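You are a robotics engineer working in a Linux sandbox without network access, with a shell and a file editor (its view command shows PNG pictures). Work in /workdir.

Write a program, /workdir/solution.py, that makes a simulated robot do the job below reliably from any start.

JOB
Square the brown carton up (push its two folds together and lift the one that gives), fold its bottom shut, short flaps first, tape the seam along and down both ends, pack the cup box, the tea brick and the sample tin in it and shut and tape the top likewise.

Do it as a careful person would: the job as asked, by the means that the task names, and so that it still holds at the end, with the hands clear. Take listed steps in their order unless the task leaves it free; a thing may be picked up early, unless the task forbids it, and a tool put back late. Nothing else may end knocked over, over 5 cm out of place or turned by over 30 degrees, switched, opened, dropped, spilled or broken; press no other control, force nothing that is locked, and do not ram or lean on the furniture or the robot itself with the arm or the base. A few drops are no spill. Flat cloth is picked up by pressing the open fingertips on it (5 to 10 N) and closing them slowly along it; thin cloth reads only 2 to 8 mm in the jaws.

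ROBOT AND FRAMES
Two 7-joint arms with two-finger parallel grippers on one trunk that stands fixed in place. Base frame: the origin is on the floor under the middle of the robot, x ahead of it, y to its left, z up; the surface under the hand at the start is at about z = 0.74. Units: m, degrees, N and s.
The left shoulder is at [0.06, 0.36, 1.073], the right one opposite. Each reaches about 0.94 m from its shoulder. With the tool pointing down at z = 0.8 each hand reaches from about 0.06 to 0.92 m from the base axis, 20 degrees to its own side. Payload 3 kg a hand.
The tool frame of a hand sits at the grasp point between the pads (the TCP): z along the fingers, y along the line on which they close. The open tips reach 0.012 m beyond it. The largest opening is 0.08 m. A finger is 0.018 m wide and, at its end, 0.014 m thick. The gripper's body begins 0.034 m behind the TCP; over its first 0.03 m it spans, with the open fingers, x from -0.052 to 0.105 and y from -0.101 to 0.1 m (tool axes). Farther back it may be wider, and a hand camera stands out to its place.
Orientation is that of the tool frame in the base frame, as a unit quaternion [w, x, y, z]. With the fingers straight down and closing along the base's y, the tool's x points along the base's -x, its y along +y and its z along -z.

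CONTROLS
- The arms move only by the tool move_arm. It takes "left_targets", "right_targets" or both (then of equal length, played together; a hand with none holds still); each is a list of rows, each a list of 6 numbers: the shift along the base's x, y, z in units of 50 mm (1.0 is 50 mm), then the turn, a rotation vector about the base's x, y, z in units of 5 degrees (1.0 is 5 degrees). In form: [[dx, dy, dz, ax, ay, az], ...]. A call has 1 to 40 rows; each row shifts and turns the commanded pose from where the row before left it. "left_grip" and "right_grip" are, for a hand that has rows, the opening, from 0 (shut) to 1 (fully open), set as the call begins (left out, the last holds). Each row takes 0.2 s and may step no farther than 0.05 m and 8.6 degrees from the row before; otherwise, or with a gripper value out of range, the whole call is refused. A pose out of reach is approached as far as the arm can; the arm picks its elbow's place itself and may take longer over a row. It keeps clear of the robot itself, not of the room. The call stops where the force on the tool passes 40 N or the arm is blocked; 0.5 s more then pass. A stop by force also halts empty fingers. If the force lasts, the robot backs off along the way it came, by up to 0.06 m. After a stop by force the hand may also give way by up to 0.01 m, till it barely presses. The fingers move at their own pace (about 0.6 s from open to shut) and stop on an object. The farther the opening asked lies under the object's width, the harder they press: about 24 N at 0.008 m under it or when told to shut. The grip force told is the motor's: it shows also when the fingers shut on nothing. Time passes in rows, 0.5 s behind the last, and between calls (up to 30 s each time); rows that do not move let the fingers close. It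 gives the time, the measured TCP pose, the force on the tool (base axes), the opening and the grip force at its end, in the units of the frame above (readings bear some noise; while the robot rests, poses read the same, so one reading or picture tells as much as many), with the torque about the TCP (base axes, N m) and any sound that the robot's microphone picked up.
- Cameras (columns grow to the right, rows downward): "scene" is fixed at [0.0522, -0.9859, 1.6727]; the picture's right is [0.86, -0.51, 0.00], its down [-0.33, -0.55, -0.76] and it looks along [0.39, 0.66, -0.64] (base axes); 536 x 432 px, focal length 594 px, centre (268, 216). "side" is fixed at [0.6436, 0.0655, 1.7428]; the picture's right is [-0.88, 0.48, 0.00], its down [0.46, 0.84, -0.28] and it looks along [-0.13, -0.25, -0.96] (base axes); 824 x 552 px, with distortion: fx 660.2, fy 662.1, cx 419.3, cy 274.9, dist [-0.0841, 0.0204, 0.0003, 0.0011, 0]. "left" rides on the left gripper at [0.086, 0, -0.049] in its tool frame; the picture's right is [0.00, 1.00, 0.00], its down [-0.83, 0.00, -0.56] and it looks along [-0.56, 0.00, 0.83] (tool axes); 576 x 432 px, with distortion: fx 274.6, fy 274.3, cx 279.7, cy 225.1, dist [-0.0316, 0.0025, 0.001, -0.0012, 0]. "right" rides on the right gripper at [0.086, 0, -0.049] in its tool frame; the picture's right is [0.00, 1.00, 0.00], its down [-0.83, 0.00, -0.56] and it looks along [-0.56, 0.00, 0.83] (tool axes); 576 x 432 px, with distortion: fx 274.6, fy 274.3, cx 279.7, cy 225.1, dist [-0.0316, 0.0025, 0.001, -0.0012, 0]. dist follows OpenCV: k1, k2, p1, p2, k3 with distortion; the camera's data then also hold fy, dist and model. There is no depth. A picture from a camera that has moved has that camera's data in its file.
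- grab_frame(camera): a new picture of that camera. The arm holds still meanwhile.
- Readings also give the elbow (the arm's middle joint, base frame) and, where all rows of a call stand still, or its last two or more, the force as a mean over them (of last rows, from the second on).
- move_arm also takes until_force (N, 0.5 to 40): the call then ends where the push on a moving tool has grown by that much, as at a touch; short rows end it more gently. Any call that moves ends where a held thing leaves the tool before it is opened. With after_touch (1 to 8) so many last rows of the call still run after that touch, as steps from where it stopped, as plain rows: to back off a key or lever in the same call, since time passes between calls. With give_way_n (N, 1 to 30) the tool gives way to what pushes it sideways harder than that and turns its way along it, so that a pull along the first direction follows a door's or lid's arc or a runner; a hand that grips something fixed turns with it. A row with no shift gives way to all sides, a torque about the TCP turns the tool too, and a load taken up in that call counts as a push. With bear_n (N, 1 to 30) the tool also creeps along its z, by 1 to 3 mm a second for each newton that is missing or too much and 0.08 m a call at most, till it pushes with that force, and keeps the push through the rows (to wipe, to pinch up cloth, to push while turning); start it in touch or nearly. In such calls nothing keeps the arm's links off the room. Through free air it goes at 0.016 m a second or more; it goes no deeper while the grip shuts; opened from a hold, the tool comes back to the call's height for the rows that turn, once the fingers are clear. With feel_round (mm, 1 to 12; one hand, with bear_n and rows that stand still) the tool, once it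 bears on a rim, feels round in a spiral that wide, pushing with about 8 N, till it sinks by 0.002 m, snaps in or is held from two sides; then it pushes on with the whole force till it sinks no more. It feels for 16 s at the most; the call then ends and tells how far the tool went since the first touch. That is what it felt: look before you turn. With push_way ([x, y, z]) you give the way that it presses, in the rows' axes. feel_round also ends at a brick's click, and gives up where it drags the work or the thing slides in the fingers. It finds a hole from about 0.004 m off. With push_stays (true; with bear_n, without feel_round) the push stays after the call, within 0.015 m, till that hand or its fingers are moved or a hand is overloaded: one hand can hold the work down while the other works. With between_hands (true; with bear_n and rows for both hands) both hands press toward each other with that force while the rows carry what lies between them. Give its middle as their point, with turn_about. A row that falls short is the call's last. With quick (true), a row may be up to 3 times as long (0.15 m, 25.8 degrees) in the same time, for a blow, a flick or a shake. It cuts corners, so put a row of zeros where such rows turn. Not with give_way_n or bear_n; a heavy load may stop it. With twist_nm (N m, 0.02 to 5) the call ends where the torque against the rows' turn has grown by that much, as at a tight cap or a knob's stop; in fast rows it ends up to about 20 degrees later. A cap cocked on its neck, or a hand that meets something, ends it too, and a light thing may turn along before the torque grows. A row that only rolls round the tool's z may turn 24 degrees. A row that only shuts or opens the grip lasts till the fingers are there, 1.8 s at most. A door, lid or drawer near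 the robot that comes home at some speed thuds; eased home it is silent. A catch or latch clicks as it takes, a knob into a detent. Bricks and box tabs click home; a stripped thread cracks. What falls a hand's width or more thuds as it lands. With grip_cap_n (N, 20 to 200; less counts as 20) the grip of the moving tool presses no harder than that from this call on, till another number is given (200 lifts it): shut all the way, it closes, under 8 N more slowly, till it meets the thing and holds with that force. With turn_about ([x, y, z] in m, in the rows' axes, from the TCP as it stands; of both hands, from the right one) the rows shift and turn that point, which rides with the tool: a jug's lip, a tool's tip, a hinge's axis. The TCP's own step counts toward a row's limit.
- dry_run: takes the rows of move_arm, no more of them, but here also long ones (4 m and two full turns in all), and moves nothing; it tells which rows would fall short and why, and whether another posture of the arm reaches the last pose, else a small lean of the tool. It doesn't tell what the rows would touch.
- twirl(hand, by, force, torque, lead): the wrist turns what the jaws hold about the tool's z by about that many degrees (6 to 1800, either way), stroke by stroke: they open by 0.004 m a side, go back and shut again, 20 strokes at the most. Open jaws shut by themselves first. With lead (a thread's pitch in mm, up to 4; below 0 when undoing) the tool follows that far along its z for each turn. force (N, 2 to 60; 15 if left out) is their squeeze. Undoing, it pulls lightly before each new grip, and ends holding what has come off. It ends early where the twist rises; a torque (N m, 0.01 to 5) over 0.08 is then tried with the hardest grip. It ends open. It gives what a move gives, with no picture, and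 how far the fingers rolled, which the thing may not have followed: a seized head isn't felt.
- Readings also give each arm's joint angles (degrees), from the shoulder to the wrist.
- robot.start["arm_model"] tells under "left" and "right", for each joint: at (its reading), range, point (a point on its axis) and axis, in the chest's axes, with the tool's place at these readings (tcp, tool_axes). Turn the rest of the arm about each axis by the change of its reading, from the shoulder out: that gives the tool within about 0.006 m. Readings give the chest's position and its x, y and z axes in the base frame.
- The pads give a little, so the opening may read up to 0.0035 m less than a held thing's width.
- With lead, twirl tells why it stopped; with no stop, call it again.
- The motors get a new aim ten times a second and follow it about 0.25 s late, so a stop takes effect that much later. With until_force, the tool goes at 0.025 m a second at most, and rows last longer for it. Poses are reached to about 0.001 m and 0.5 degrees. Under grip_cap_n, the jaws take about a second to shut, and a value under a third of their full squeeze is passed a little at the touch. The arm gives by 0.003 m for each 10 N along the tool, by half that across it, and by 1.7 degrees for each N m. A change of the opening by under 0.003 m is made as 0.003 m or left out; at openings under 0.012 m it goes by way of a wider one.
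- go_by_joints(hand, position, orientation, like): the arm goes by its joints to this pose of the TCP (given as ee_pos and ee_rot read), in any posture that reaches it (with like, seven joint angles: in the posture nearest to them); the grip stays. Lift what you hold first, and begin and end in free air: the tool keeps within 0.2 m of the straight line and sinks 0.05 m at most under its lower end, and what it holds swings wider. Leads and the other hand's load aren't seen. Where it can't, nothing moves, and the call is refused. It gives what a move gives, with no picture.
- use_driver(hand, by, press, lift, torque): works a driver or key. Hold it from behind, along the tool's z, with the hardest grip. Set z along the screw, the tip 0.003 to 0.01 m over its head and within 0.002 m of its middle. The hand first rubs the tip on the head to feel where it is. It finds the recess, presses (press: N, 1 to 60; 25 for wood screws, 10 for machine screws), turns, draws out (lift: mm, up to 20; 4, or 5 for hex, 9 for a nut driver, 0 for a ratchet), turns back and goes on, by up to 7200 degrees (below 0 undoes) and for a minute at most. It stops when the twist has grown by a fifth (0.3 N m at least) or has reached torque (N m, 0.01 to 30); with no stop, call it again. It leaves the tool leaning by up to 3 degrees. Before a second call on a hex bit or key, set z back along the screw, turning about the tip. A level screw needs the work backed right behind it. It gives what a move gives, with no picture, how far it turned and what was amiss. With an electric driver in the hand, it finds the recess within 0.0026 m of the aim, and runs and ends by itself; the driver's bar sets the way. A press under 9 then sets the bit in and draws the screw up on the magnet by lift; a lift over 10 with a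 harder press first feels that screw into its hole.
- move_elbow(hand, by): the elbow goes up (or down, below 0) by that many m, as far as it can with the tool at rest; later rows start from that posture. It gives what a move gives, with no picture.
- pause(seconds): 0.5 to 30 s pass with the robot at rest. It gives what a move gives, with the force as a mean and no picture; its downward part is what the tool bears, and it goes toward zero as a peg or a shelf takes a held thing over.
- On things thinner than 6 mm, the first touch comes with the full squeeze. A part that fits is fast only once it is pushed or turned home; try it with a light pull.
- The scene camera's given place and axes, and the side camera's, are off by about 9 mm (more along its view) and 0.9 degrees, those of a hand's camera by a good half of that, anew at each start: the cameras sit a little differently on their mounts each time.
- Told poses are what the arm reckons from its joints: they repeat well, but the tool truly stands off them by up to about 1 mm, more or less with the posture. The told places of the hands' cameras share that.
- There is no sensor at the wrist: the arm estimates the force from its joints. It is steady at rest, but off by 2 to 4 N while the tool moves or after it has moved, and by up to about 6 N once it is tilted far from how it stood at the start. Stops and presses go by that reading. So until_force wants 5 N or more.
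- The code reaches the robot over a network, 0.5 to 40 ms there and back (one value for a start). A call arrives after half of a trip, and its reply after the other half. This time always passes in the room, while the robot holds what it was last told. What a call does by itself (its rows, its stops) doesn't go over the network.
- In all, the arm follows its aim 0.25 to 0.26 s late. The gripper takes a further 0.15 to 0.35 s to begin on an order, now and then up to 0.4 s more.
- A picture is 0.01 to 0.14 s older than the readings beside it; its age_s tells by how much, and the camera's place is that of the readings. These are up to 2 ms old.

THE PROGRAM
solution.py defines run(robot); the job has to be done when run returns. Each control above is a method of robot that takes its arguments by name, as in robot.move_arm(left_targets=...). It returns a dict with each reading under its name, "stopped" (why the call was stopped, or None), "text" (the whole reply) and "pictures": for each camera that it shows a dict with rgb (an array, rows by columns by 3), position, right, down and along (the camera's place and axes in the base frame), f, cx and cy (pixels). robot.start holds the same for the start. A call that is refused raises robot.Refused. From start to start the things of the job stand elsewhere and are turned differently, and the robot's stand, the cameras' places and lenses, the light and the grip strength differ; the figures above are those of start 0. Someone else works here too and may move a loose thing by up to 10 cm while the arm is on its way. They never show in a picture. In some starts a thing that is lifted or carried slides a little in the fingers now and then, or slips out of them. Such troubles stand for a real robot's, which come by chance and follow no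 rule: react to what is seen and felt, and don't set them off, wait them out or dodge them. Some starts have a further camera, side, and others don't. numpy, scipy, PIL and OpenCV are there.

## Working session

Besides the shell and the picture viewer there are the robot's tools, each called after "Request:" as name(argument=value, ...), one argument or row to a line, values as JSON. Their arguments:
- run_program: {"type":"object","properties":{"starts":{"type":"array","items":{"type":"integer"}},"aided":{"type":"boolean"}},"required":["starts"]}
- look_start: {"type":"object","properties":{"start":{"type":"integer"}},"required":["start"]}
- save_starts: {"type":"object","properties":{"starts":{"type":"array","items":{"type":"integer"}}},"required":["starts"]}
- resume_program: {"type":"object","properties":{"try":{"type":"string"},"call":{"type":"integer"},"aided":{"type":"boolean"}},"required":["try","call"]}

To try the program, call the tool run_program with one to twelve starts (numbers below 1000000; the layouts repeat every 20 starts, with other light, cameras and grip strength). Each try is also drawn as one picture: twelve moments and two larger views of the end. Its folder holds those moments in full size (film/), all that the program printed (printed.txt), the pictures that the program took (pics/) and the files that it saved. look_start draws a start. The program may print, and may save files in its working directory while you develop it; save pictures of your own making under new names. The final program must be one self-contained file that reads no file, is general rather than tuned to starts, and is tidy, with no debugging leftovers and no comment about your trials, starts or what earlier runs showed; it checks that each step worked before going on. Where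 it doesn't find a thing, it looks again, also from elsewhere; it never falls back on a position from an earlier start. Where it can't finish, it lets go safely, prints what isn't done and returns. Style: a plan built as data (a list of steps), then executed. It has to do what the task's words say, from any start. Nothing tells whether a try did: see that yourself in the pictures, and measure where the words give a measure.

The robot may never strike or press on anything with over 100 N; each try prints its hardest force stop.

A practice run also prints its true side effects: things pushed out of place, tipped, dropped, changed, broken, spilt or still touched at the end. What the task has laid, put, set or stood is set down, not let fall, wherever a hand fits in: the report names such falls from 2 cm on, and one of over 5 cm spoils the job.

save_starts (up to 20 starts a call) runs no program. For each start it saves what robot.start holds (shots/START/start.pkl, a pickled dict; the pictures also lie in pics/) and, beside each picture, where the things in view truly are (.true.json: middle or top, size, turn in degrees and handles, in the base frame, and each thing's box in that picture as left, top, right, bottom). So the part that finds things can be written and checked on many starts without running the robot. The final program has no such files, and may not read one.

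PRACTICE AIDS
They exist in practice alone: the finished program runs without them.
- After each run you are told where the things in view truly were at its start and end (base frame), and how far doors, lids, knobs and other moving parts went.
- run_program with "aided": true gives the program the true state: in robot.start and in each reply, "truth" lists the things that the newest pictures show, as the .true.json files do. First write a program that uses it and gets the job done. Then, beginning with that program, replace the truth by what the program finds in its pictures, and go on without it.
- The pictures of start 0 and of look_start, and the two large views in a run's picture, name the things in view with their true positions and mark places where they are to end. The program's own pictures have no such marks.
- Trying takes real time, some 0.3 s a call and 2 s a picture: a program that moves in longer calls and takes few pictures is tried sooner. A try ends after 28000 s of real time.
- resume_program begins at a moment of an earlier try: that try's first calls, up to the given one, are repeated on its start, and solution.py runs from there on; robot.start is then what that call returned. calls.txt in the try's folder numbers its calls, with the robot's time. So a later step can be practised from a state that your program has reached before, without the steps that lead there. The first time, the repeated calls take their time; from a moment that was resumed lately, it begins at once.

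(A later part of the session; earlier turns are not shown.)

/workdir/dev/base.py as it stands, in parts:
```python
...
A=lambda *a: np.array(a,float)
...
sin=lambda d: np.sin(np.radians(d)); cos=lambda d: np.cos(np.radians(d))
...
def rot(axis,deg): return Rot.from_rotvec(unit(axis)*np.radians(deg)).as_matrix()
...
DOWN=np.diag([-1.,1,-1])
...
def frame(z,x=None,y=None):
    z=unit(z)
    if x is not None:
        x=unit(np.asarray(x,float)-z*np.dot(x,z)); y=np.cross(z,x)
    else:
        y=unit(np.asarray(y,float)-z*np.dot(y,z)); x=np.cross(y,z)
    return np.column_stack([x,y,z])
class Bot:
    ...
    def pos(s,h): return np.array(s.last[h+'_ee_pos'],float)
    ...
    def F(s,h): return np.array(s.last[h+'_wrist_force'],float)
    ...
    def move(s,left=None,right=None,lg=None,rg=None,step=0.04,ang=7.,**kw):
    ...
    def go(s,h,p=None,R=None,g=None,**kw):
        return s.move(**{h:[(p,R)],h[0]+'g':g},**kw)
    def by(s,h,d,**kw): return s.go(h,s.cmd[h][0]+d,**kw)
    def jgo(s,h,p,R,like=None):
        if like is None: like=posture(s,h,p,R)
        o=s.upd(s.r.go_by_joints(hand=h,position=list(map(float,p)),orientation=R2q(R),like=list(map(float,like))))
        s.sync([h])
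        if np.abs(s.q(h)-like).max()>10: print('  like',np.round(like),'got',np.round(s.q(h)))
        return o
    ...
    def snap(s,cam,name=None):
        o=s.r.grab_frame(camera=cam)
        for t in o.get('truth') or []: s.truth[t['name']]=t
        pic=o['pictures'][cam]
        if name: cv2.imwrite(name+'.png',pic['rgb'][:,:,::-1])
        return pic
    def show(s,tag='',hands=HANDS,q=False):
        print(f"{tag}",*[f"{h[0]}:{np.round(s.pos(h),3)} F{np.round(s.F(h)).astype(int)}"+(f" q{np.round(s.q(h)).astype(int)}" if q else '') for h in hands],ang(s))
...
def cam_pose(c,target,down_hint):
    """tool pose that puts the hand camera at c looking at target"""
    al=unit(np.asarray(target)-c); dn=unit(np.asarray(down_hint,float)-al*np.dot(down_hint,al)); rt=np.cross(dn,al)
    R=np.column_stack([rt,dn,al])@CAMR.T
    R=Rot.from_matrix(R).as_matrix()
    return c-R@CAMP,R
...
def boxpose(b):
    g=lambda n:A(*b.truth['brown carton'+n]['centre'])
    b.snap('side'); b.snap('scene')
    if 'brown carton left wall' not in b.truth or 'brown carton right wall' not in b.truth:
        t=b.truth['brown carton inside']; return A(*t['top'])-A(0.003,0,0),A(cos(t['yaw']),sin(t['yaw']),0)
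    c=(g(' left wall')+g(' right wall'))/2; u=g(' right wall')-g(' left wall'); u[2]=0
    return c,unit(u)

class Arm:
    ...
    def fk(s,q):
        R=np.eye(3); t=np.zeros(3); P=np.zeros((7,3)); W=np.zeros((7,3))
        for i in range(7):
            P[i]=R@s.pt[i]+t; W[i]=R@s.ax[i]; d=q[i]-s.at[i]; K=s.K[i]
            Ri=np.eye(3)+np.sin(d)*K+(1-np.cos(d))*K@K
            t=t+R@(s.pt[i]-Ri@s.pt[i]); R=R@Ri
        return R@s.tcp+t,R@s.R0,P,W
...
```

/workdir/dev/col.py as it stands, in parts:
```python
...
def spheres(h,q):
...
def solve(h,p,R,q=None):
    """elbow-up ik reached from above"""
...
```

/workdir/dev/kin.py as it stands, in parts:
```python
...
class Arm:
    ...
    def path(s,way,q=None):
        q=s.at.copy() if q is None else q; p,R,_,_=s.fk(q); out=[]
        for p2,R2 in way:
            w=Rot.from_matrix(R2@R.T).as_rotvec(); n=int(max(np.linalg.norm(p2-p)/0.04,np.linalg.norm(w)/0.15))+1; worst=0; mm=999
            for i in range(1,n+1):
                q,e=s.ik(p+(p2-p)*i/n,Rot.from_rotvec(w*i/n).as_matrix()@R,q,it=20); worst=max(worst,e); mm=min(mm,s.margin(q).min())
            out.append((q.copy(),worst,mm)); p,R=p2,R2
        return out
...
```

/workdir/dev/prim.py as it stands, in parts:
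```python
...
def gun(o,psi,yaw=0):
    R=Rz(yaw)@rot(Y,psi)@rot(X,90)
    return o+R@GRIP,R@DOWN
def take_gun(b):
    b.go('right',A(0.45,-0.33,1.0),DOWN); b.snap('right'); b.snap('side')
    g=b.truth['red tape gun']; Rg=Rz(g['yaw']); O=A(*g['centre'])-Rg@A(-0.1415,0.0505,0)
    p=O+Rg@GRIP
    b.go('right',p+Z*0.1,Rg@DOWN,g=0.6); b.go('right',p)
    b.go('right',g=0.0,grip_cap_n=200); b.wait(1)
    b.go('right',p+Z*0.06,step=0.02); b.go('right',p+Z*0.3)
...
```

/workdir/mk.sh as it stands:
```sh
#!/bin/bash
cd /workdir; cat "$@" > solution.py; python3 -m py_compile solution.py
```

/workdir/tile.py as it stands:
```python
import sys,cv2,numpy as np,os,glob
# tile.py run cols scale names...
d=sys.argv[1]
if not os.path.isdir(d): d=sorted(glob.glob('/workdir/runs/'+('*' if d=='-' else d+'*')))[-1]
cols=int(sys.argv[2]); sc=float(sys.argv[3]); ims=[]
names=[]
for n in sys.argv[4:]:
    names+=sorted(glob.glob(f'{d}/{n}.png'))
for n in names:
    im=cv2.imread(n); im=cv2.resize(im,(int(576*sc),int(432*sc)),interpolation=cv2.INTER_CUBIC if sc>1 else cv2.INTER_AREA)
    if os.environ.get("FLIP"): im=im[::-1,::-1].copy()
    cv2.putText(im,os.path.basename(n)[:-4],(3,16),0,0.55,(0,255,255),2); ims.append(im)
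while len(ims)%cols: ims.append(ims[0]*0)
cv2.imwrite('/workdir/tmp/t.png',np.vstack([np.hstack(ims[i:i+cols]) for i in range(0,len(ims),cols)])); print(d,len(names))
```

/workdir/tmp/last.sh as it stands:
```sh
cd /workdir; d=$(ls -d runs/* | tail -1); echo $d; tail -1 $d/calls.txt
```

```bash
cd /workdir; cat > tmp/k5.py <<'E'
for f in('base','kin','col','prim'): exec(open(f'/workdir/dev/{f}.py').read())
for top in(0.855,):
 for cx in(0.44,0.48,0.52):
  for cy in(-0.15,-0.05,0.05,0.15):
   s=''
   for yw in(0,15,30):
    u=A(cos(yw),sin(yw),0); P=lambda a,h:A(cx,cy,top)+u*a+Z*h
    way=[gun(P(a,h),psi,yw) for a,h,psi in((0.112,-0.05,105),(0.1,0.01,100),(0.06,0.01,80),(0,0.01,60),(-0.06,0.01,40),(-0.1,0.01,22),(-0.112,-0.03,22),(-0.112,-0.08,22))]
    q,e=solve('right',*way[0]); o=ARM['right'].path(way,q); q=o[-1][0]; W=ARM['right'].fk(q)[2]
    S=spheres('right',q)[:5]; d=(np.linalg.norm(S[:,:2]-A(0.06,-0.36),axis=1)-S[:,3]).min()
    s+=' | e%.3f m%2.0f q4 %3.0f d%.2f'%(max(k[1] for k in o),min(k[2] for k in o),np.degrees(q[3]),d)
   print(cx,cy,s, np.degrees(q).round())
E
python3 tmp/k5.py
```

```text
0.44 -0.15  | e0.549 m 0 q4 170 d0.01 | e0.064 m 0 q4 173 d0.11 | e0.000 m10 q4 160 d0.19 [-12.  19. -10. 160.  39.  93. -70.]
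0.44 -0.05  | e0.177 m 0 q4 174 d0.10 | e0.094 m 0 q4 173 d0.12 | e0.000 m 5 q4 164 d0.18 [ -5.  17.   3. 164.  58.  89. -68.]
0.44 0.05  | e0.000 m 3 q4 165 d0.14 | e0.005 m 0 q4 167 d0.15 | e0.000 m 7 q4 161 d0.20 [  1.  19.  19. 161.  78.  84. -66.]
0.44 0.15  | e0.000 m 8 q4 148 d0.23 | e0.000 m13 q4 154 d0.22 | e0.000 m15 q4 154 d0.25 [  2.  25.  34. 154.  92.  76. -64.]
0.48 -0.15  | e0.635 m 0 q4 174 d0.13 | e0.000 m 0 q4 168 d0.15 | e0.000 m16 q4 154 d0.23 [-16.  21.  -4. 154.  40.  95. -66.]
0.48 -0.05  | e0.086 m 0 q4 173 d0.11 | e0.015 m 0 q4 168 d0.16 | e0.000 m12 q4 158 d0.22 [ -9.  19.   7. 158.  57.  90. -65.]
0.48 0.05  | e0.000 m 6 q4 161 d0.17 | e0.000 m 5 q4 162 d0.19 | e0.000 m13 q4 156 d0.23 [ -4.  21.  20. 156.  75.  84. -62.]
0.48 0.15  | e0.000 m15 q4 145 d0.25 | e0.000 m17 q4 151 d0.24 | e0.011 m 8 q4 149 d0.27 [-19.  36.  50. 149.  81.  64. -59.]
0.52 -0.15  | e0.066 m 0 q4 172 d0.14 | e0.000 m 6 q4 162 d0.19 | e0.000 m22 q4 148 d0.27 [-20.  23.   1. 148.  41.  96. -62.]
0.52 -0.05  | e0.016 m 0 q4 168 d0.14 | e0.000 m 5 q4 163 d0.19 | e0.000 m18 q4 152 d0.26 [-13.  22.  10. 152.  56.  90. -61.]
0.52 0.05  | e0.000 m10 q4 157 d0.19 | e0.000 m11 q4 158 d0.23 | e0.001 m15 q4 151 d0.27 [-12.  25.  26. 151.  70.  82. -58.]
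0.52 0.15  | e0.000 m22 q4 142 d0.27 | e0.000 m22 q4 147 d0.28 | e1.760 m 0 q4   6 d0.57 [-164.  -99.  131.    6.  114.  -33. -209.]
```

```bash
cd /workdir; cat > tmp/k6.py <<'E'
for f in('base','kin','col','prim'): exec(open(f'/workdir/dev/{f}.py').read())
def side(C,n,half,a,h,de): return C+n*(half-a)+Z*h,frame(-(n*cos(de)+Z*sin(de)),x=n)
def ops(c,yw):
    u=A(cos(yw),sin(yw),0); w=np.cross(Z,u); C=lambda z:A(*c,z); O={}
    for h,sg in(('left',1),('right',-1)):
        n=w*sg
        O['blong',h]=[side(C(0.922),n,0.072,*k) for k in((-0.05,0.15,45),(-0.03,0.05,45),(0.045,0.017,45))]
        O['tlong',h]=[side(C(0.853),n,0.072,*k) for k in((-0.1,0.15,30),(-0.095,0.012,25),(-0.03,0.03,28),(0,0.045,45),(0.045,0.017,45))]
        lam=42; d=Z*cos(-80)-u*sin(-80); R=frame(-(n*sin(lam)+d*cos(lam)),x=n)
        O['roll3',h]=[(C(T+0.092*sin(a)+0.104*cos(a)+l)+rot(w,-a)@(n*0.0875+u*-0.012+Z*0.035),rot(w,-a)@R) for a,l in((0,0.15),(0,0),(30,0),(60,0),(90,0),(90,0.15))]
        O['far',h]=[side(C(0.849),u,0.102,*k) for k in((-0.03,0.15,78),(-0.03,0.056,78),(0.024,-0.014,78))]
        O['near',h]=[side(C(0.849),-u,0.102,*k) for k in((-0.03,0.15,78),(-0.03,0.056,78),(0.024,-0.014,78))]
    P=lambda a,h:C(0.855)+u*a+Z*h
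    O['tape','right']=[gun(P(a,h),psi,yw) for a,h,psi in((0.112,-0.05,105),(0.1,0.01,100),(0.06,0.01,80),(0,0.01,60),(-0.06,0.01,40),(-0.1,0.01,22),(-0.112,-0.03,22),(-0.112,-0.08,22),(-0.14,-0.08,35))]
    return O
for yw in(0,20,30,40):
  for c in((0.43,-0.09),(0.43,0.02),(0.53,-0.09),(0.53,0.02)):
    s=''
    for (k,h),way in ops(c,yw).items():
        q,e=solve(h,*way[0]); o=ARM[h].path(way,q); Q=np.degrees([j[0] for j in o])
        s+=' %s%s%s%2.0f/%3.0f'%(k,h[0].upper(),'!' if max(j[1] for j in o)>0.003 else ' ',min(j[2] for j in o),np.abs(Q[:,5]).min())
    print(yw,c,s)
E
python3 tmp/k6.py
```

```text
0 (0.43, -0.09)  blongL 29/ 28 tlongL 23/ 28 roll3L 27/ 21 farL 60/ 52 nearL 36/ 22 blongR 18/ 41 tlongR 20/ 40 roll3R  9/ 36 farR 49/ 43 nearR  6/ 14 tapeR! 0/  6
0 (0.43, 0.02)  blongL 21/ 36 tlongL 19/ 35 roll3L 14/ 31 farL 57/ 46 nearL 17/ 17 blongR 23/ 33 tlongR 20/ 32 roll3R 18/ 28 farR 63/ 48 nearR 24/ 19 tapeR! 0/ 71
0 (0.53, -0.09)  blongL 45/ 33 tlongL 40/ 29 roll3L 40/ 21 farL 34/ 64 nearL 45/ 23 blongR 36/ 45 tlongR 37/ 40 roll3R 27/ 33 farR 54/ 54 nearR 18/ 13 tapeR! 0/ 79
0 (0.53, 0.02)  blongL 38/ 40 tlongL 37/ 35 roll3L 30/ 29 farL 56/ 56 nearL 28/ 16 blongR 40/ 38 tlongR 37/ 33 roll3R 33/ 26 farR 52/ 59 nearR 34/ 19 tapeR  8/ 67
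20 (0.43, -0.09)  blongL 20/ 12 tlongL 12/ 17 roll3L  5/  0 farL 66/ 45 nearL 20/ 29 blongR 30/ 56 tlongR 31/ 48 roll3R 21/ 41 farR 42/ 47 nearR! 0/  5 tapeR! 0/ 86
20 (0.43, 0.02)  blongL 10/ 21 tlongL  1/ 25 roll3L 13/ 10 farL 51/ 40 nearL 17/ 23 blongR 37/ 48 tlongR 38/ 42 roll3R 27/ 35 farR 51/ 53 nearR 15/ 11 tapeR! 0/ 83
20 (0.53, -0.09)  blongL 34/ 17 tlongL 26/ 19 roll3L 24/  8 farL 53/ 56 nearL 32/ 31 blongR 49/ 59 tlongR 49/ 50 roll3R 39/ 40 farR 42/ 59 nearR 13/  6 tapeR 11/ 88
20 (0.53, 0.02)  blongL 26/ 24 tlongL 18/ 26 roll3L 26/ 15 farL 62/ 50 nearL 32/ 23 blongR 55/ 53 tlongR 55/ 45 roll3R 36/ 34 farR 45/ 65 nearR 26/ 13 tapeR 13/ 81
30 (0.43, -0.09)  blongL 18/  5 tlongL  2/ 10 roll3L  0/  6 farL 61/ 41 nearL 15/ 33 blongR 35/ 62 tlongR 36/ 52 roll3R 28/ 43 farR 36/ 49 nearR! 0/  0 tapeR  4/ 90
30 (0.43, 0.02)  blongL  6/ 14 tlongL  1/  8 roll3L! 0/  3 farL 47/ 38 nearL  9/ 26 blongR 43/ 55 tlongR 44/ 47 roll3R 33/ 39 farR 45/ 56 nearR 12/  7 tapeR  4/ 86
30 (0.53, -0.09)  blongL 31/  9 tlongL 18/ 13 roll3L 12/  2 farL 57/ 52 nearL 28/ 37 blongR 54/ 66 tlongR 54/ 57 roll3R 31/ 45 farR 36/ 61 nearR 12/  4 tapeR 21/ 93
30 (0.53, 0.02)  blongL 21/ 16 tlongL 13/ 20 roll3L 13/  4 farL 65/ 47 nearL 24/ 26 blongR 61/ 60 tlongR 56/ 53 roll3R 19/ 38 farR 40/ 67 nearR 24/ 10 tapeR 19/ 85
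40 (0.43, -0.09)  blongL  6/  4 tlongL! 0/ 26 roll3L! 0/  2 farL 57/ 37 nearL 10/ 38 blongR 41/ 67 tlongR 40/ 57 roll3R 35/ 48 farR 31/ 51 nearR! 0/  1 tapeR 15/ 95
40 (0.43, 0.02)  blongL  3/ 13 tlongL! 0/ 15 roll3L! 0/ 24 farL 43/ 34 nearL  4/ 28 blongR 49/ 62 tlongR 49/ 52 roll3R 40/ 42 farR 39/ 59 nearR 10/  4 tapeR 13/ 90
40 (0.53, -0.09)  blongL 28/  1 tlongL! 0/ 35 roll3L 11/  1 farL 59/ 47 nearL 24/ 44 blongR 61/ 72 tlongR 48/ 62 roll3R!17/ 47 farR 32/ 64 nearR 13/  6 tapeR 24/ 98
40 (0.53, 0.02)  blongL 18/  8 tlongL 10/ 13 roll3L  0/  3 farL 63/ 43 nearL 19/ 30 blongR 68/ 67 tlongR 47/ 60 roll3R!13/ 41 farR 33/ 69 nearR 23/ 10 tapeR!12/ 85
```

```bash
cd /workdir
cat > tmp/sh2.py <<'E'
import cv2,numpy as np,glob
ims=[]
for s in range(20):
    im=cv2.imread(f'shots/{s}/pics/000_scene.png'); im=cv2.resize(im,(320,256),interpolation=cv2.INTER_AREA); cv2.putText(im,str(s),(3,16),0,0.6,(0,255,255),2); ims.append(im)
cv2.imwrite('tmp/t.png',np.vstack([np.hstack(ims[i:i+5]) for i in range(0,20,5)]))
E
python3 tmp/sh2.py
```

```text
(no output)
```

View /workdir/tmp/t.png

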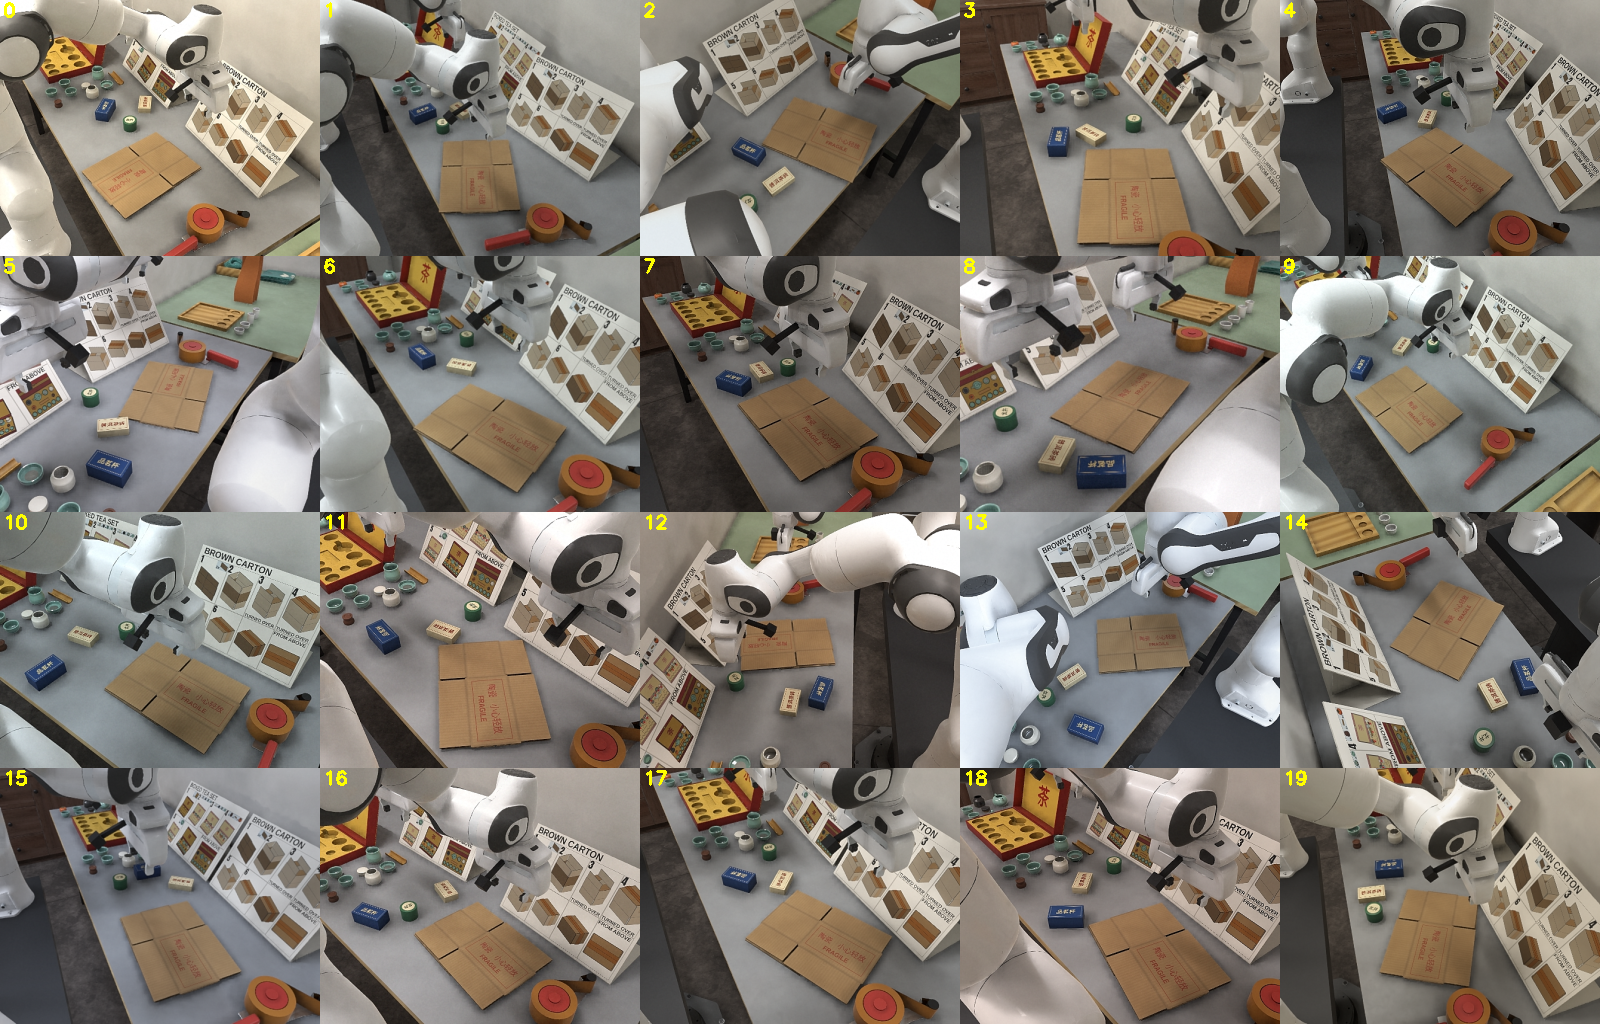

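```bash
cd /workdir; cat >> dev/prim.py <<'E'
def twist(b,c,yw0,c1,yw1,zc,lam=22):
    def pose(sg,gap,t=0,lift=0):
        yw=yw0+(yw1-yw0)*t; n=A(-sin(yw),cos(yw),0)*sg; C=A(*(c[:2]+(c1[:2]-c[:2])*t),zc+lift)
        return C+n*(0.0735+0.013+gap),frame(-(n*sin(lam)+Z*cos(lam)),x=n)
    def both(*w_,**kw): return b.move(left=[pose(1,*k) for k in w_],right=[pose(-1,*k) for k in w_],**kw)
    for h,sg in(('left',1),('right',-1)): b.jgo(h,*pose(sg,0.05,0,0.17))
    both((0.025,0,0.06),(0.02,0),lg=0.7,rg=0.7); both((-0.004,0),step=0.005); b.show('clamp')
    both(*[(-0.004,t,0.004) for t in np.linspace(0,1,8)],(-0.004,1,0)); b.show('turned',q=True)
    both((0.02,1),step=0.01); both((0.04,1,0.17)); b.show('free')
def tape(b,c,u,top):
    yw=np.degrees(np.arctan2(u[1],u[0])); w=np.cross(Z,u); P=lambda a,h: A(c[0],c[1],top)+u*a+Z*h
    b.jgo('left',P(-0.07,0.17),frame(-Z,x=-u)); b.go('left',P(-0.07,0.065),g=0.8); b.go('left',P(-0.07,0.045),step=0.01); b.go('left',P(-0.07,0.009),step=0.006,g=0.55); b.snap('side'); b.show('held')
    b.go('right',*gun(P(0.1,0.2)-w*0.2,40,yw)); b.show('g0',q=True)
    b.go('right',*gun(P(0.14,0.1),105,yw)); b.go('right',*gun(P(0.13,-0.05),105,yw)); b.show('g',q=True)
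    b.go('right',*gun(P(0.114,-0.05),105,yw),step=0.003); b.show('press'); b.snap('side','a0')
    for a,h,psi in ((0.112,-0.05,105),(0.112,0.0,105),(0.110,0.007,103),(0.102,0.010,100),(0.08,0.010,90),(0.06,0.010,90)):
        b.go('right',*gun(P(a,h),psi,yw),step=0.005); b.show('%.3f %.3f'%(a,h),hands=['right'])
    b.move(left=[(P(-0.07,0.08),None),(P(0,0.2)+w*0.18,frame(-Z,x=w))]); b.show('left gone')
    b.go('right',*gun(P(0.02,0.010),60,yw),step=0.005); b.go('right',*gun(P(-0.06,0.010),40,yw),step=0.005); b.show('x',q=True)
    b.move(left=[(P(0.09,0.15)+w*0.1,frame(-Z-u*0.2,x=u)),(P(0.07,0.05),None)]); b.go('left',P(0.07,0.010),step=0.01); b.show('held2',q=True)
    for a,h,psi in ((-0.10,0.010,22),(-0.107,0.008,22),(-0.112,0.001,22),(-0.112,-0.075,22)):
        o=b.go('right',*gun(P(a,h),psi,yw),step=0.005); b.show('%.3f %.3f'%(a,h),hands=['right'],q=True); print(o.get('heard'))
    b.snap('scene','a1')
    for psi in range(25,56,3):
        o=b.go('right',*gun(P(-0.112,-0.075),psi,yw),step=0.005,ang=3); print(psi,o.get('heard'),b.F('right'))
        if 'snap' in (o.get('heard') or ''): break
    o=b.go('right',*gun(P(-0.14,-0.075),psi,yw),step=0.01); print(o.get('heard'))
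    b.go('right',*gun(P(-0.14,0.05),psi,yw)); b.go('right',*gun(P(-0.05,0.15)-w*0.2,psi,yw)); b.go('left',P(0.07,0.17)); b.snap('side','a2'); b.snap('scene','a3'); b.show('done')
E
cat > dev/e21.py <<'E'
def run(robot):
    b=Bot(robot); c,u=boxpose(b)
    if u[0]<0: u=-u
    twist(b,c,np.degrees(np.arctan2(u[1],u[0])),A(0.47,-0.05),45,0.853-0.03)
    b.jgo('left',A(0.45,0.3,1.15),frame(-Z,x=Y)); b.jgo('right',A(0.45,-0.33,1.05),DOWN)
    take_gun(b); c,u=boxpose(b)
    if u[0]<0: u=-u
    tape(b,c,u,0.855)
    b.jgo('left',*cam_pose(c+A(-0.15,0.12,0.3),c,-Z)); b.go('left',g=1); b.snap('left','a4')
E
./mk.sh dev/base.py dev/prim.py dev/e21.py
```

```text
(no output)
```

Request:
resume_program(
  try="034_start15",
  call=314,
  aided=true,
)

```text
start 15: the program ran to its end; ended at 615 s after 68 calls; force stops 0; side effects: tape gun is still touched; picture: runs/035_start15/film.png
truly, at the start (base frame, m): brown carton middle [0.5, 0.002, 0.742], turned -93.0 degrees; cup box middle [0.567, 0.316, 0.762], turned -6.0 degrees; brown carton inside top [0.451, 0.004, 0.813], turned -93.0 degrees; tea brick middle [0.655, 0.188, 0.753], turned 141.0 degrees; sample tin middle [0.442, 0.283, 0.762], turned 162.0 degrees; small caddy middle [0.523, 0.415, 0.765], turned 90.0 degrees; clay lid rest middle [0.37, 0.425, 0.753], turned 90.0 degrees; celadon cup middle [0.445, 0.47, 0.755], turned 90.0 degrees; celadon strainer middle [0.605, 0.445, 0.752], turned 90.0 degrees; brown carton back bottom flap middle [0.401, -0.133, 0.751], turned to 0.0 degrees (shut 90.0, open 0.0); caddy stopper middle [0.523, 0.49, 0.751], turned 90.0 degrees; brown carton front bottom flap middle [0.409, 0.007, 0.742], turned to 0.0 degrees (shut 90.0, open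 0.0); brown carton left bottom flap middle [0.415, 0.037, 0.748], turned to 0.0 degrees (shut 90.0, open 0.0); brown carton back wall middle [0.492, -0.138, 0.751], turned to 178.0 degrees (shut 90.0, open 0.0); brown carton right bottom flap middle [0.403, -0.163, 0.744], turned to -0.0 degrees (shut 90.0, open 0.0); brown carton left wall middle [0.502, 0.032, 0.748], turned to 2.0 degrees (shut 90.0, open 0.0)
truly, at the end (base frame, m): brown carton middle [0.53, -0.089, 0.797], turned -137.0 degrees; red tape gun middle [0.55, -0.252, 1.15], turned 46.0 degrees; brown carton back top flap middle [0.452, -0.015, 0.853], turned to 90.3 degrees (shut 90.0, open 0.0); brown carton back wall middle [0.428, 0.011, 0.797], turned to 92.5 degrees (shut 90.0, open 0.0); brown carton right top flap middle [0.429, -0.083, 0.849], turned to 90.0 degrees (shut 90.0, open 0.0); brown carton left top flap middle [0.528, 0.005, 0.849], turned to 90.0 degrees (shut 90.0, open 0.0); brown carton front top flap middle [0.505, -0.063, 0.853], turned to 90.3 degrees (shut 90.0, open 0.0); brown carton right wall middle [0.404, -0.109, 0.797], turned to 87.5 degrees (shut 90.0, open 0.0); brown carton left wall middle [0.553, 0.031, 0.797], turned to 87.5 degrees (shut 90.0, open 0.0); clay lid rest middle [0.37, 0.425, 0.753], turned 90.0 degrees
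truly, parts that move: brown carton back bottom flap turns from 90 (shut) to 0 (open) degrees: 0 at the start, 0 to 90 on the way, 90 at the end; brown carton front bottom flap turns from 90 (shut) to 0 (open) degrees: 0 at the start, 0 to 90.1 on the way, 90 at the end; brown carton left bottom flap turns from 90 (shut) to 0 (open) degrees: 0 at the start, 0 to 89.7 on the way, 89.7 at the end; brown carton back wall turns from 90 (shut) to 0 (open) degrees: 178 at the start, 92.4 to 178 on the way, 92.5 at the end; brown carton right bottom flap turns from 90 (shut) to 0 (open) degrees: -0 at the start, -0 to 89.7 on the way, 89.7 at the end; brown carton left wall turns from 90 (shut) to 0 (open) degrees: 2 at the start, 2 to 87.6 on the way, 87.5 at the end; brown carton front top flap turns from 90 (shut) to 0 (open) degrees: -55.8 at the start, -55.8 to 90.3 on the way, 90.3 at the end; brown carton right top flap turns from 90 (shut) to 0 (open) degrees: -1.5 at the start, -1.5 to 143.7 on the way, 90 at the end
608 0.087 1.028] F[ 2  3 -1] btf=89.5 fbf=90 ftf=89.2 ltf=89.7 rbf=89.7 rtf=89.7 rw=87.6 | c[0.522, -0.098, 0.797] y-135.0 t90
0.110 0.007 r:[0.602 0.081 1.038] F[ 0 -1 -2] btf=89.5 fbf=90 ftf=89.2 ltf=89.7 rbf=89.7 rtf=89.7 rw=87.6 | c[0.522, -0.098, 0.797] y-135.0 t90
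0.102 0.010 r:[0.59  0.069 1.045] F[1 1 2] btf=90.1 fbf=90 ftf=90.1 ltf=89.7 rbf=89.7 rtf=89.7 rw=87.6 | c[0.522, -0.098, 0.797] y-135.0 t90
0.080 0.010 r:[0.551 0.03  1.054] F[0 0 2] btf=90.3 fbf=90 ftf=90.3 ltf=90 rbf=89.7 rtf=90 rw=87.6 | c[0.522, -0.098, 0.797] y-135.0 t90
0.060 0.010 r:[0.537 0.017 1.054] F[1 0 3] btf=90.3 fbf=90 ftf=90.3 ltf=90 rbf=89.7 rtf=90 rw=87.6 | c[0.522, -0.098, 0.797] y-135.0 t90
left gone l:[0.344 0.078 1.055] F[ 0 -2  0] r:[0.537 0.017 1.054] F[0 1 3] btf=90.3 fbf=90 ftf=90.3 ltf=90 rbf=89.7 rtf=90 rw=87.6 | c[0.522, -0.098, 0.797] y-135.0 t90
x l:[0.344 0.078 1.055] F[-2 -2  0] q[ 59 -26 -14 146  -6  59   5] r:[ 0.344 -0.177  1.013] F[ 1  1 -1] q[  5   9  -3 139  51 112 -25] btf=90.3 fbf=90 ftf=90.3 ltf=90 rbf=89.7 rtf=90 rw=87.6 | c[0.522, -0.098, 0.797] y-135.0 t90
held2 l:[ 0.519 -0.002  0.868] F[-3 -2  6] q[  69   28  -34  116   38   47 -125] r:[ 0.343 -0.177  1.013] F[0 0 0] q[  5   9  -3 139  51 112 -25] btf=90.3 fbf=90 ftf=90.3 ltf=90 rbf=89.7 rtf=90.1 rw=87.6 | c[0.522, -0.098, 0.797] y-135.0 t90
-0.100 0.010 r:[ 0.288 -0.232  0.968] F[1 1 3] q[  0  10  -6 147  42 109 -53] btf=90.3 fbf=90 ftf=90.3 ltf=90 rbf=89.7 rtf=90 rw=87.6 | c[0.522, -0.098, 0.797] y-135.0 t90
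rip, rip
-0.107 0.008 r:[ 0.283 -0.238  0.966] F[-1 -1  4] q[  0   9  -6 148  41 109 -54] btf=90.3 fbf=90 ftf=90.3 ltf=90 rbf=89.7 rtf=90 rw=87.6 | c[0.522, -0.098, 0.797] y-135.0 t90
None
-0.112 0.001 r:[ 0.278 -0.242  0.959] F[-3 -4  6] q[  0  10  -6 148  40 108 -55] btf=90.3 fbf=90 ftf=90.3 ltf=90 rbf=89.7 rtf=90 rw=87.6 | c[0.523, -0.098, 0.797] y-136.0 t90
None
-0.112 -0.075 r:[ 0.279 -0.241  0.882] F[-1  0 -3] q[  0  24  -5 145  41 100 -62] btf=90.3 fbf=90 ftf=90.3 ltf=90 rbf=89.7 rtf=90 rw=87.5 | c[0.525, -0.095, 0.797] y-136.0 t90
None
25 None [-1.9 -1.4 -4.3]
28 None [-1.8 -0.4 -3.2]
31 None [-2.4 -2.8 -1.8]
34 None [-1.5 -2.2 -2.9]
37 None [-1.1 -1.7 -2.2]
40 None [-1.6 -2.5 -2.6]
43 None [-1.1 -1.4 -1.2]
46 None [-3.4 -4.2 -0.3]
49 None [-8.2 -6.9  3.5]
52 None [-8.8 -9.3  5.4]
55 None [-8.5 -7.9  5.7]
None
done l:[ 0.519 -0.001  1.026] F[-1 -1  0] r:[ 0.522 -0.28   1.178] F[ 1  0 -3] btf=90.3 fbf=90 ftf=90.3 ltf=90 rbf=89.7 rtf=90 rw=87.5 | c[0.53, -0.089, 0.797] y-137.0 t90
```

```bash
cd /workdir; bash tmp/last.sh; cut -c1-260 runs/035*/printed.txt | sed 's/bbf=[0-9.]* //; s/fbf=[0-9.]* //; s/lbf=[0-9.]* //; s/rbf=[0-9.]* //' | head -11; python3 tile.py 035 2 1.2 a0 a1 a2 a4
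```

```text
runs/035_start15
382 614.6 s grab_frame
clamp l:[0.504 0.075 0.824] F[-3  9  1] r:[ 0.507 -0.098  0.823] F[-2 -9  2] btf=34.2 ftf=45.6 ltf=88.4 rtf=88 rw=87.6 | c[0.509, -0.083, 0.797] y-179.0 t90
turned l:[0.41  0.011 0.824] F[-8  6  5] q[ 46  21  11 140  76  -8 -66] r:[ 0.532 -0.111  0.824] F[ 6 -6  3] q[  19   25    5  124   26   43 -133] btf=34.2 ftf=45.6 ltf=88.4 rtf=88 rw=87.6 | c[0.524, -0.099, 0.797] y-135.0 t90
free l:[0.382 0.039 0.994] F[-2 -1  1] r:[ 0.56  -0.14   0.993] F[-1 -1  0] btf=34.2 ftf=45.6 ltf=88.4 rtf=88 rw=87.6 | c[0.524, -0.098, 0.797] y-135.0 t90
held l:[ 0.422 -0.1    0.868] F[-1 -2  8] r:[ 0.528 -0.373  1.069] F[-1 -1 -3] btf=88.7 ftf=88.3 ltf=89.6 rtf=89.6 rw=87.6 | c[0.522, -0.098, 0.797] y-135.0 t90
g0 l:[ 0.422 -0.1    0.868] F[ 0 -3  7] q[ 60  23  -8 120   5  37  93] r:[ 0.597 -0.206  1.203] F[-2 -1 -3] q[ -6  33   2  77  68 135  12] btf=89.3 ftf=89 ltf=89.6 rtf=89.7 rw=87.6 | c[0.522, -0.098, 0.797] y-135.0 t90
g l:[ 0.422 -0.1    0.868] F[-1 -2  7] q[ 60  23  -8 120   5  37  93] r:[0.62  0.099 0.978] F[ 0  0 -1] q[ 18  66   7  52  73 108  76] btf=89.5 ftf=89.2 ltf=89.7 rtf=89.7 rw=87.6 | c[0.522, -0.098, 0.797] y-135.0 t90
press l:[ 0.422 -0.1    0.868] F[-1 -2  7] r:[0.609 0.088 0.978] F[ 1  2 -1] btf=89.5 ftf=89.2 ltf=89.7 rtf=89.7 rw=87.6 | c[0.522, -0.098, 0.797] y-135.0 t90
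0.112 -0.050 r:[0.608 0.087 0.978] F[ 3  4 -1] btf=89.5 ftf=89.2 ltf=89.7 rtf=89.7 rw=87.6 | c[0.522, -0.098, 0.797] y-135.0 t90
0.112 0.000 r:[0.608 0.087 1.028] F[ 2  3 -1] btf=89.5 ftf=89.2 ltf=89.7 rtf=89.7 rw=87.6 | c[0.522, -0.098, 0.797] y-135.0 t90
0.110 0.007 r:[0.602 0.081 1.038] F[ 0 -1 -2] btf=89.5 ftf=89.2 ltf=89.7 rtf=89.7 rw=87.6 | c[0.522, -0.098, 0.797] y-135.0 t90
0.102 0.010 r:[0.59  0.069 1.045] F[1 1 2] btf=90.1 ftf=90.1 ltf=89.7 rtf=89.7 rw=87.6 | c[0.522, -0.098, 0.797] y-135.0 t90
/workdir/runs/035_start15 4
```

View /workdir/tmp/t.png

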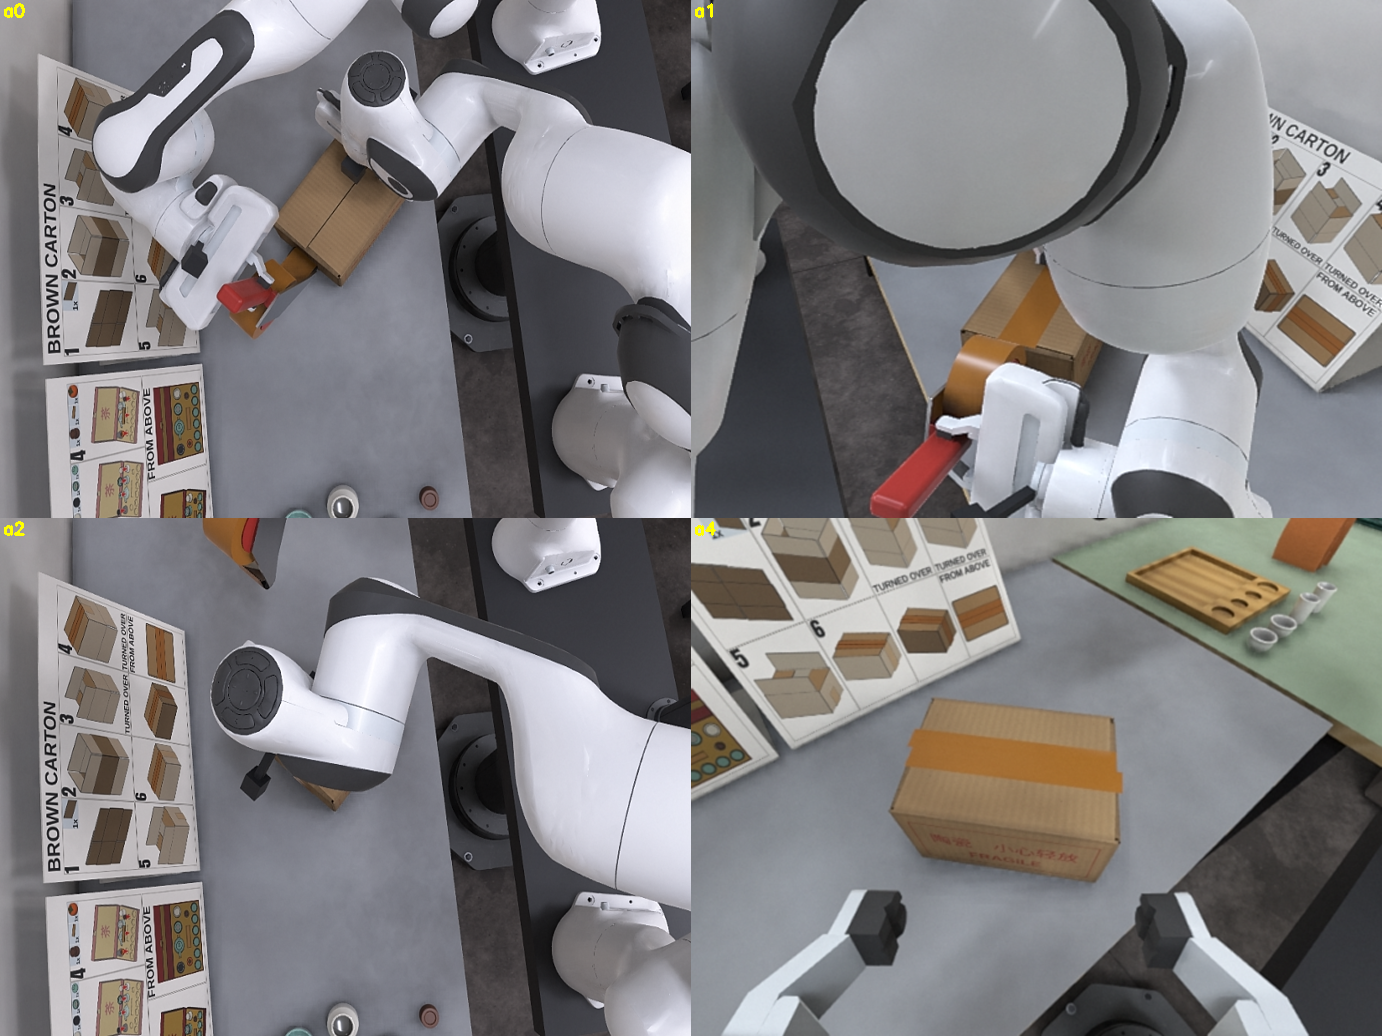

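```bash
cd /workdir; cat > dev/e22.py <<'E'
def run(robot):
    b=Bot(robot); c=A(0.479,-0.039,0.8); u=A(cos(43),sin(43),0); w=np.cross(Z,u)
    b.go('right',b.pos('right')+A(0,-0.15,0.05)); b.snap('side','b0')
    b.jgo('left',*cam_pose(c-u*0.22+w*0.1+Z*0.2,c-u*0.1,-Z)); b.snap('left','b1')
    b.by('left',Z*0.1); b.jgo('left',*cam_pose(c+u*0.22+w*0.1+Z*0.2,c+u*0.1,-Z)); b.snap('left','b2'); b.snap('scene','b3')
E
./mk.sh dev/base.py dev/prim.py dev/e22.py; grep -n "heard\|snap" runs/035*/calls.txt | head
```

```text
(no output)
```

Request:
resume_program(
  try="035_start15",
  call=382,
  aided=true,
)

```text
start 15: the program ran to its end; ended at 624 s after 8 calls; force stops 0; side effects: tape gun is still touched; picture: runs/036_start15/film.png
truly, at the start (base frame, m): brown carton middle [0.5, 0.002, 0.742], turned -93.0 degrees; cup box middle [0.567, 0.316, 0.762], turned -6.0 degrees; brown carton inside top [0.451, 0.004, 0.813], turned -93.0 degrees; tea brick middle [0.655, 0.188, 0.753], turned 141.0 degrees; sample tin middle [0.442, 0.283, 0.762], turned 162.0 degrees; small caddy middle [0.523, 0.415, 0.765], turned 90.0 degrees; clay lid rest middle [0.37, 0.425, 0.753], turned 90.0 degrees; celadon cup middle [0.445, 0.47, 0.755], turned 90.0 degrees; celadon strainer middle [0.605, 0.445, 0.752], turned 90.0 degrees; brown carton back bottom flap middle [0.401, -0.133, 0.751], turned to 0.0 degrees (shut 90.0, open 0.0); caddy stopper middle [0.523, 0.49, 0.751], turned 90.0 degrees; brown carton front bottom flap middle [0.409, 0.007, 0.742], turned to 0.0 degrees (shut 90.0, open 0.0); brown carton left bottom flap middle [0.415, 0.037, 0.748], turned to 0.0 degrees (shut 90.0, open 0.0); brown carton back wall middle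 [0.492, -0.138, 0.751], turned to 178.0 degrees (shut 90.0, open 0.0); brown carton right bottom flap middle [0.403, -0.163, 0.744], turned to -0.0 degrees (shut 90.0, open 0.0); brown carton left wall middle [0.502, 0.032, 0.748], turned to 2.0 degrees (shut 90.0, open 0.0)
truly, at the end (base frame, m): brown carton middle [0.53, -0.089, 0.797], turned -137.0 degrees; red tape gun middle [0.551, -0.401, 1.201], turned 46.0 degrees; brown carton left wall middle [0.553, 0.031, 0.797], turned to 87.5 degrees (shut 90.0, open 0.0); brown carton left top flap middle [0.528, 0.005, 0.849], turned to 90.0 degrees (shut 90.0, open 0.0); brown carton back top flap middle [0.452, -0.015, 0.853], turned to 90.3 degrees (shut 90.0, open 0.0); brown carton back wall middle [0.428, 0.011, 0.797], turned to 92.5 degrees (shut 90.0, open 0.0); brown carton front top flap middle [0.505, -0.063, 0.853], turned to 90.3 degrees (shut 90.0, open 0.0); brown carton right top flap middle [0.429, -0.083, 0.849], turned to 90.0 degrees (shut 90.0, open 0.0); small caddy middle [0.523, 0.415, 0.765], turned 90.0 degrees; celadon strainer middle [0.605, 0.445, 0.752], turned 90.0 degrees; brown carton right wall middle [0.404, -0.109, 0.797], turned to 87.5 degrees (shut 90.0, open 0.0); leaflet middle [0.854, 0.38, 0.873], turned -90.0 degrees; clay lid rest middle [0.37, 0.425, 0.753], turned 90.0 degrees; celadon cup middle [0.445, 0.47, 0.755], turned 90.0 degrees; leaflet middle [0.858, -0.058, 0.873], turned -89.0 degrees; bamboo scoop middle [0.673, 0.49, 0.747], turned -90.0 degrees
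truly, parts that move: brown carton back bottom flap turns from 90 (shut) to 0 (open) degrees: 0 at the start, 0 to 90 on the way, 90 at the end; brown carton front bottom flap turns from 90 (shut) to 0 (open) degrees: 0 at the start, 0 to 90 on the way, 90 at the end; brown carton left bottom flap turns from 90 (shut) to 0 (open) degrees: 0 at the start, 0 to 89.7 on the way, 89.7 at the end; brown carton back wall turns from 90 (shut) to 0 (open) degrees: 178 at the start, 92.4 to 178 on the way, 92.5 at the end; brown carton right bottom flap turns from 90 (shut) to 0 (open) degrees: -0 at the start, -0 to -0 on the way, -0 at the end; brown carton left wall turns from 90 (shut) to 0 (open) degrees: 2 at the start, 2 to 87.6 on the way, 87.5 at the end; brown carton back top flap turns from 90 (shut) to 0 (open) degrees: 34.3 at the start, 34.2 to 90.3 on the way, 90.3 at the end; brown carton front top flap turns from 90 (shut) to 0 (open) degrees: 45.7 at the start, 45.5 to 90.3 on the way, 90.3 at the end
```

```bash
cd /workdir; python3 tile.py 036 2 1.2 b0 b1 b2 b3
```

```text
/workdir/runs/036_start15 4
```

View /workdir/tmp/t.png

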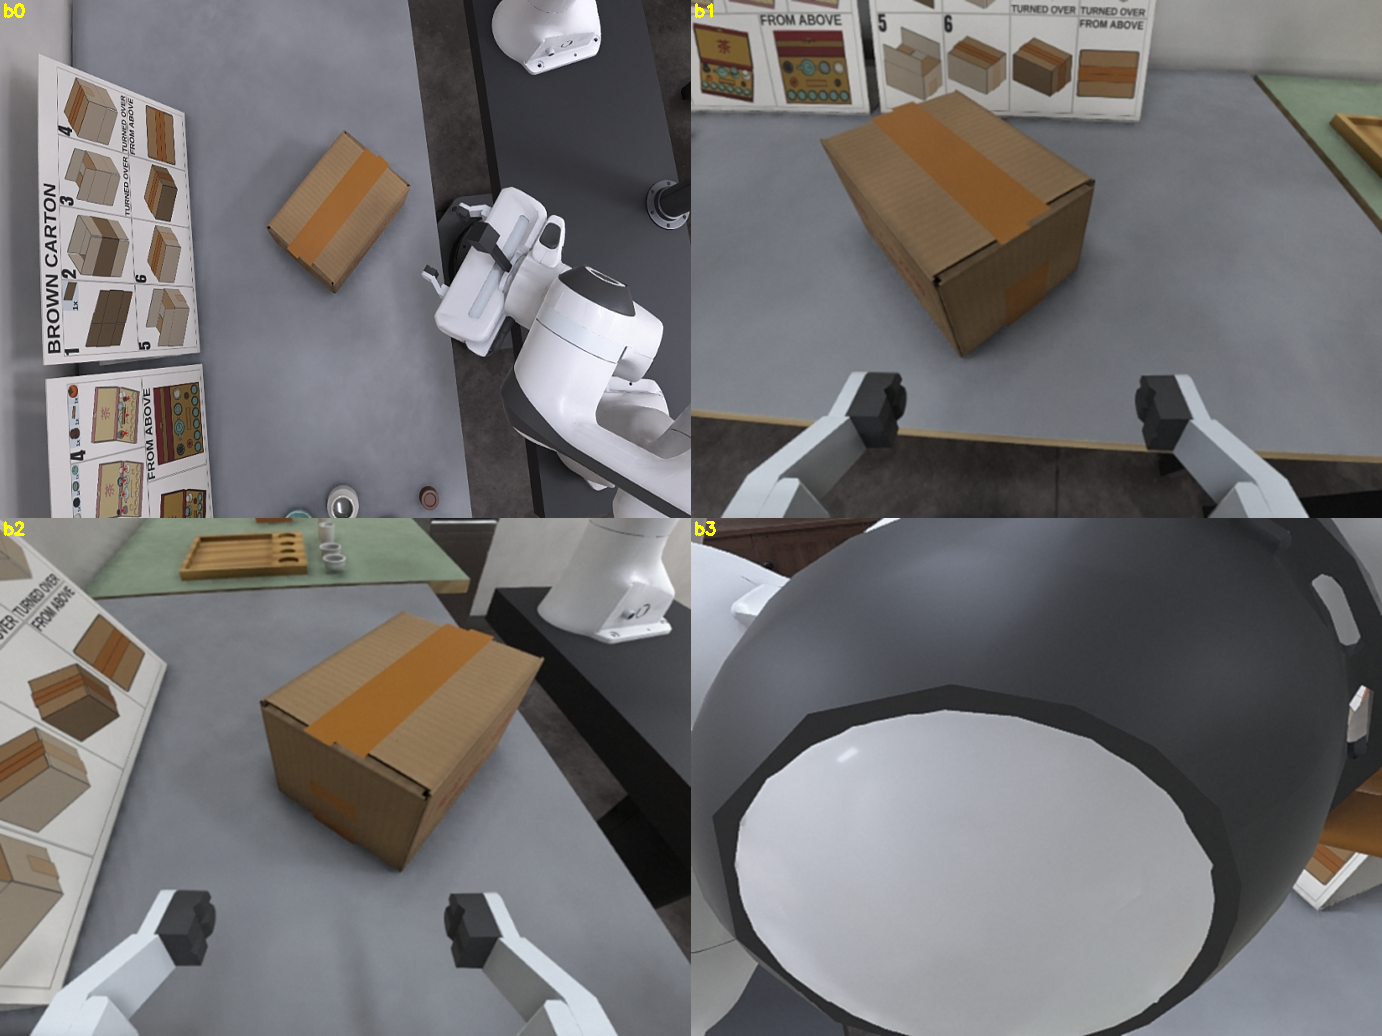

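```bash
cd /workdir; sed -n 326,350p runs/035*/calls.txt | tr '\n' ';'; echo
ls runs/024*/ runs/013*/ runs/014*/ | head -50
```

```text
326 523.4 s move_arm;327 523.4 s grab_frame;328 523.5 s grab_frame;329 524.8 s move_arm;330 526.0 s move_arm;331 527.1 s move_arm;332 528.6 s pause;333 529.9 s move_arm;334 531.7 s move_arm;335 531.7 s grab_frame;336 531.8 s grab_frame;337 536.7 s go_by_joints;338 538.6 s move_arm;339 539.5 s move_arm;340 541.3 s move_arm;341 541.3 s grab_frame;342 544.5 s move_arm;343 547.1 s move_arm;344 548.6 s move_arm;345 550.4 s move_arm;346 550.4 s grab_frame;347 551.2 s move_arm;348 553.7 s move_arm;349 554.9 s move_arm;350 556.2 s move_arm;
runs/013_start8/:
calls.txt
film
film.png
h0.png
h1.png
pics
printed.txt
solution.py

runs/014_start8/:
calls.txt
film
film.png
pics
printed.txt
solution.py

runs/024_start15/:
calls.txt
film
film.png
pics
printed.txt
solution.py
```

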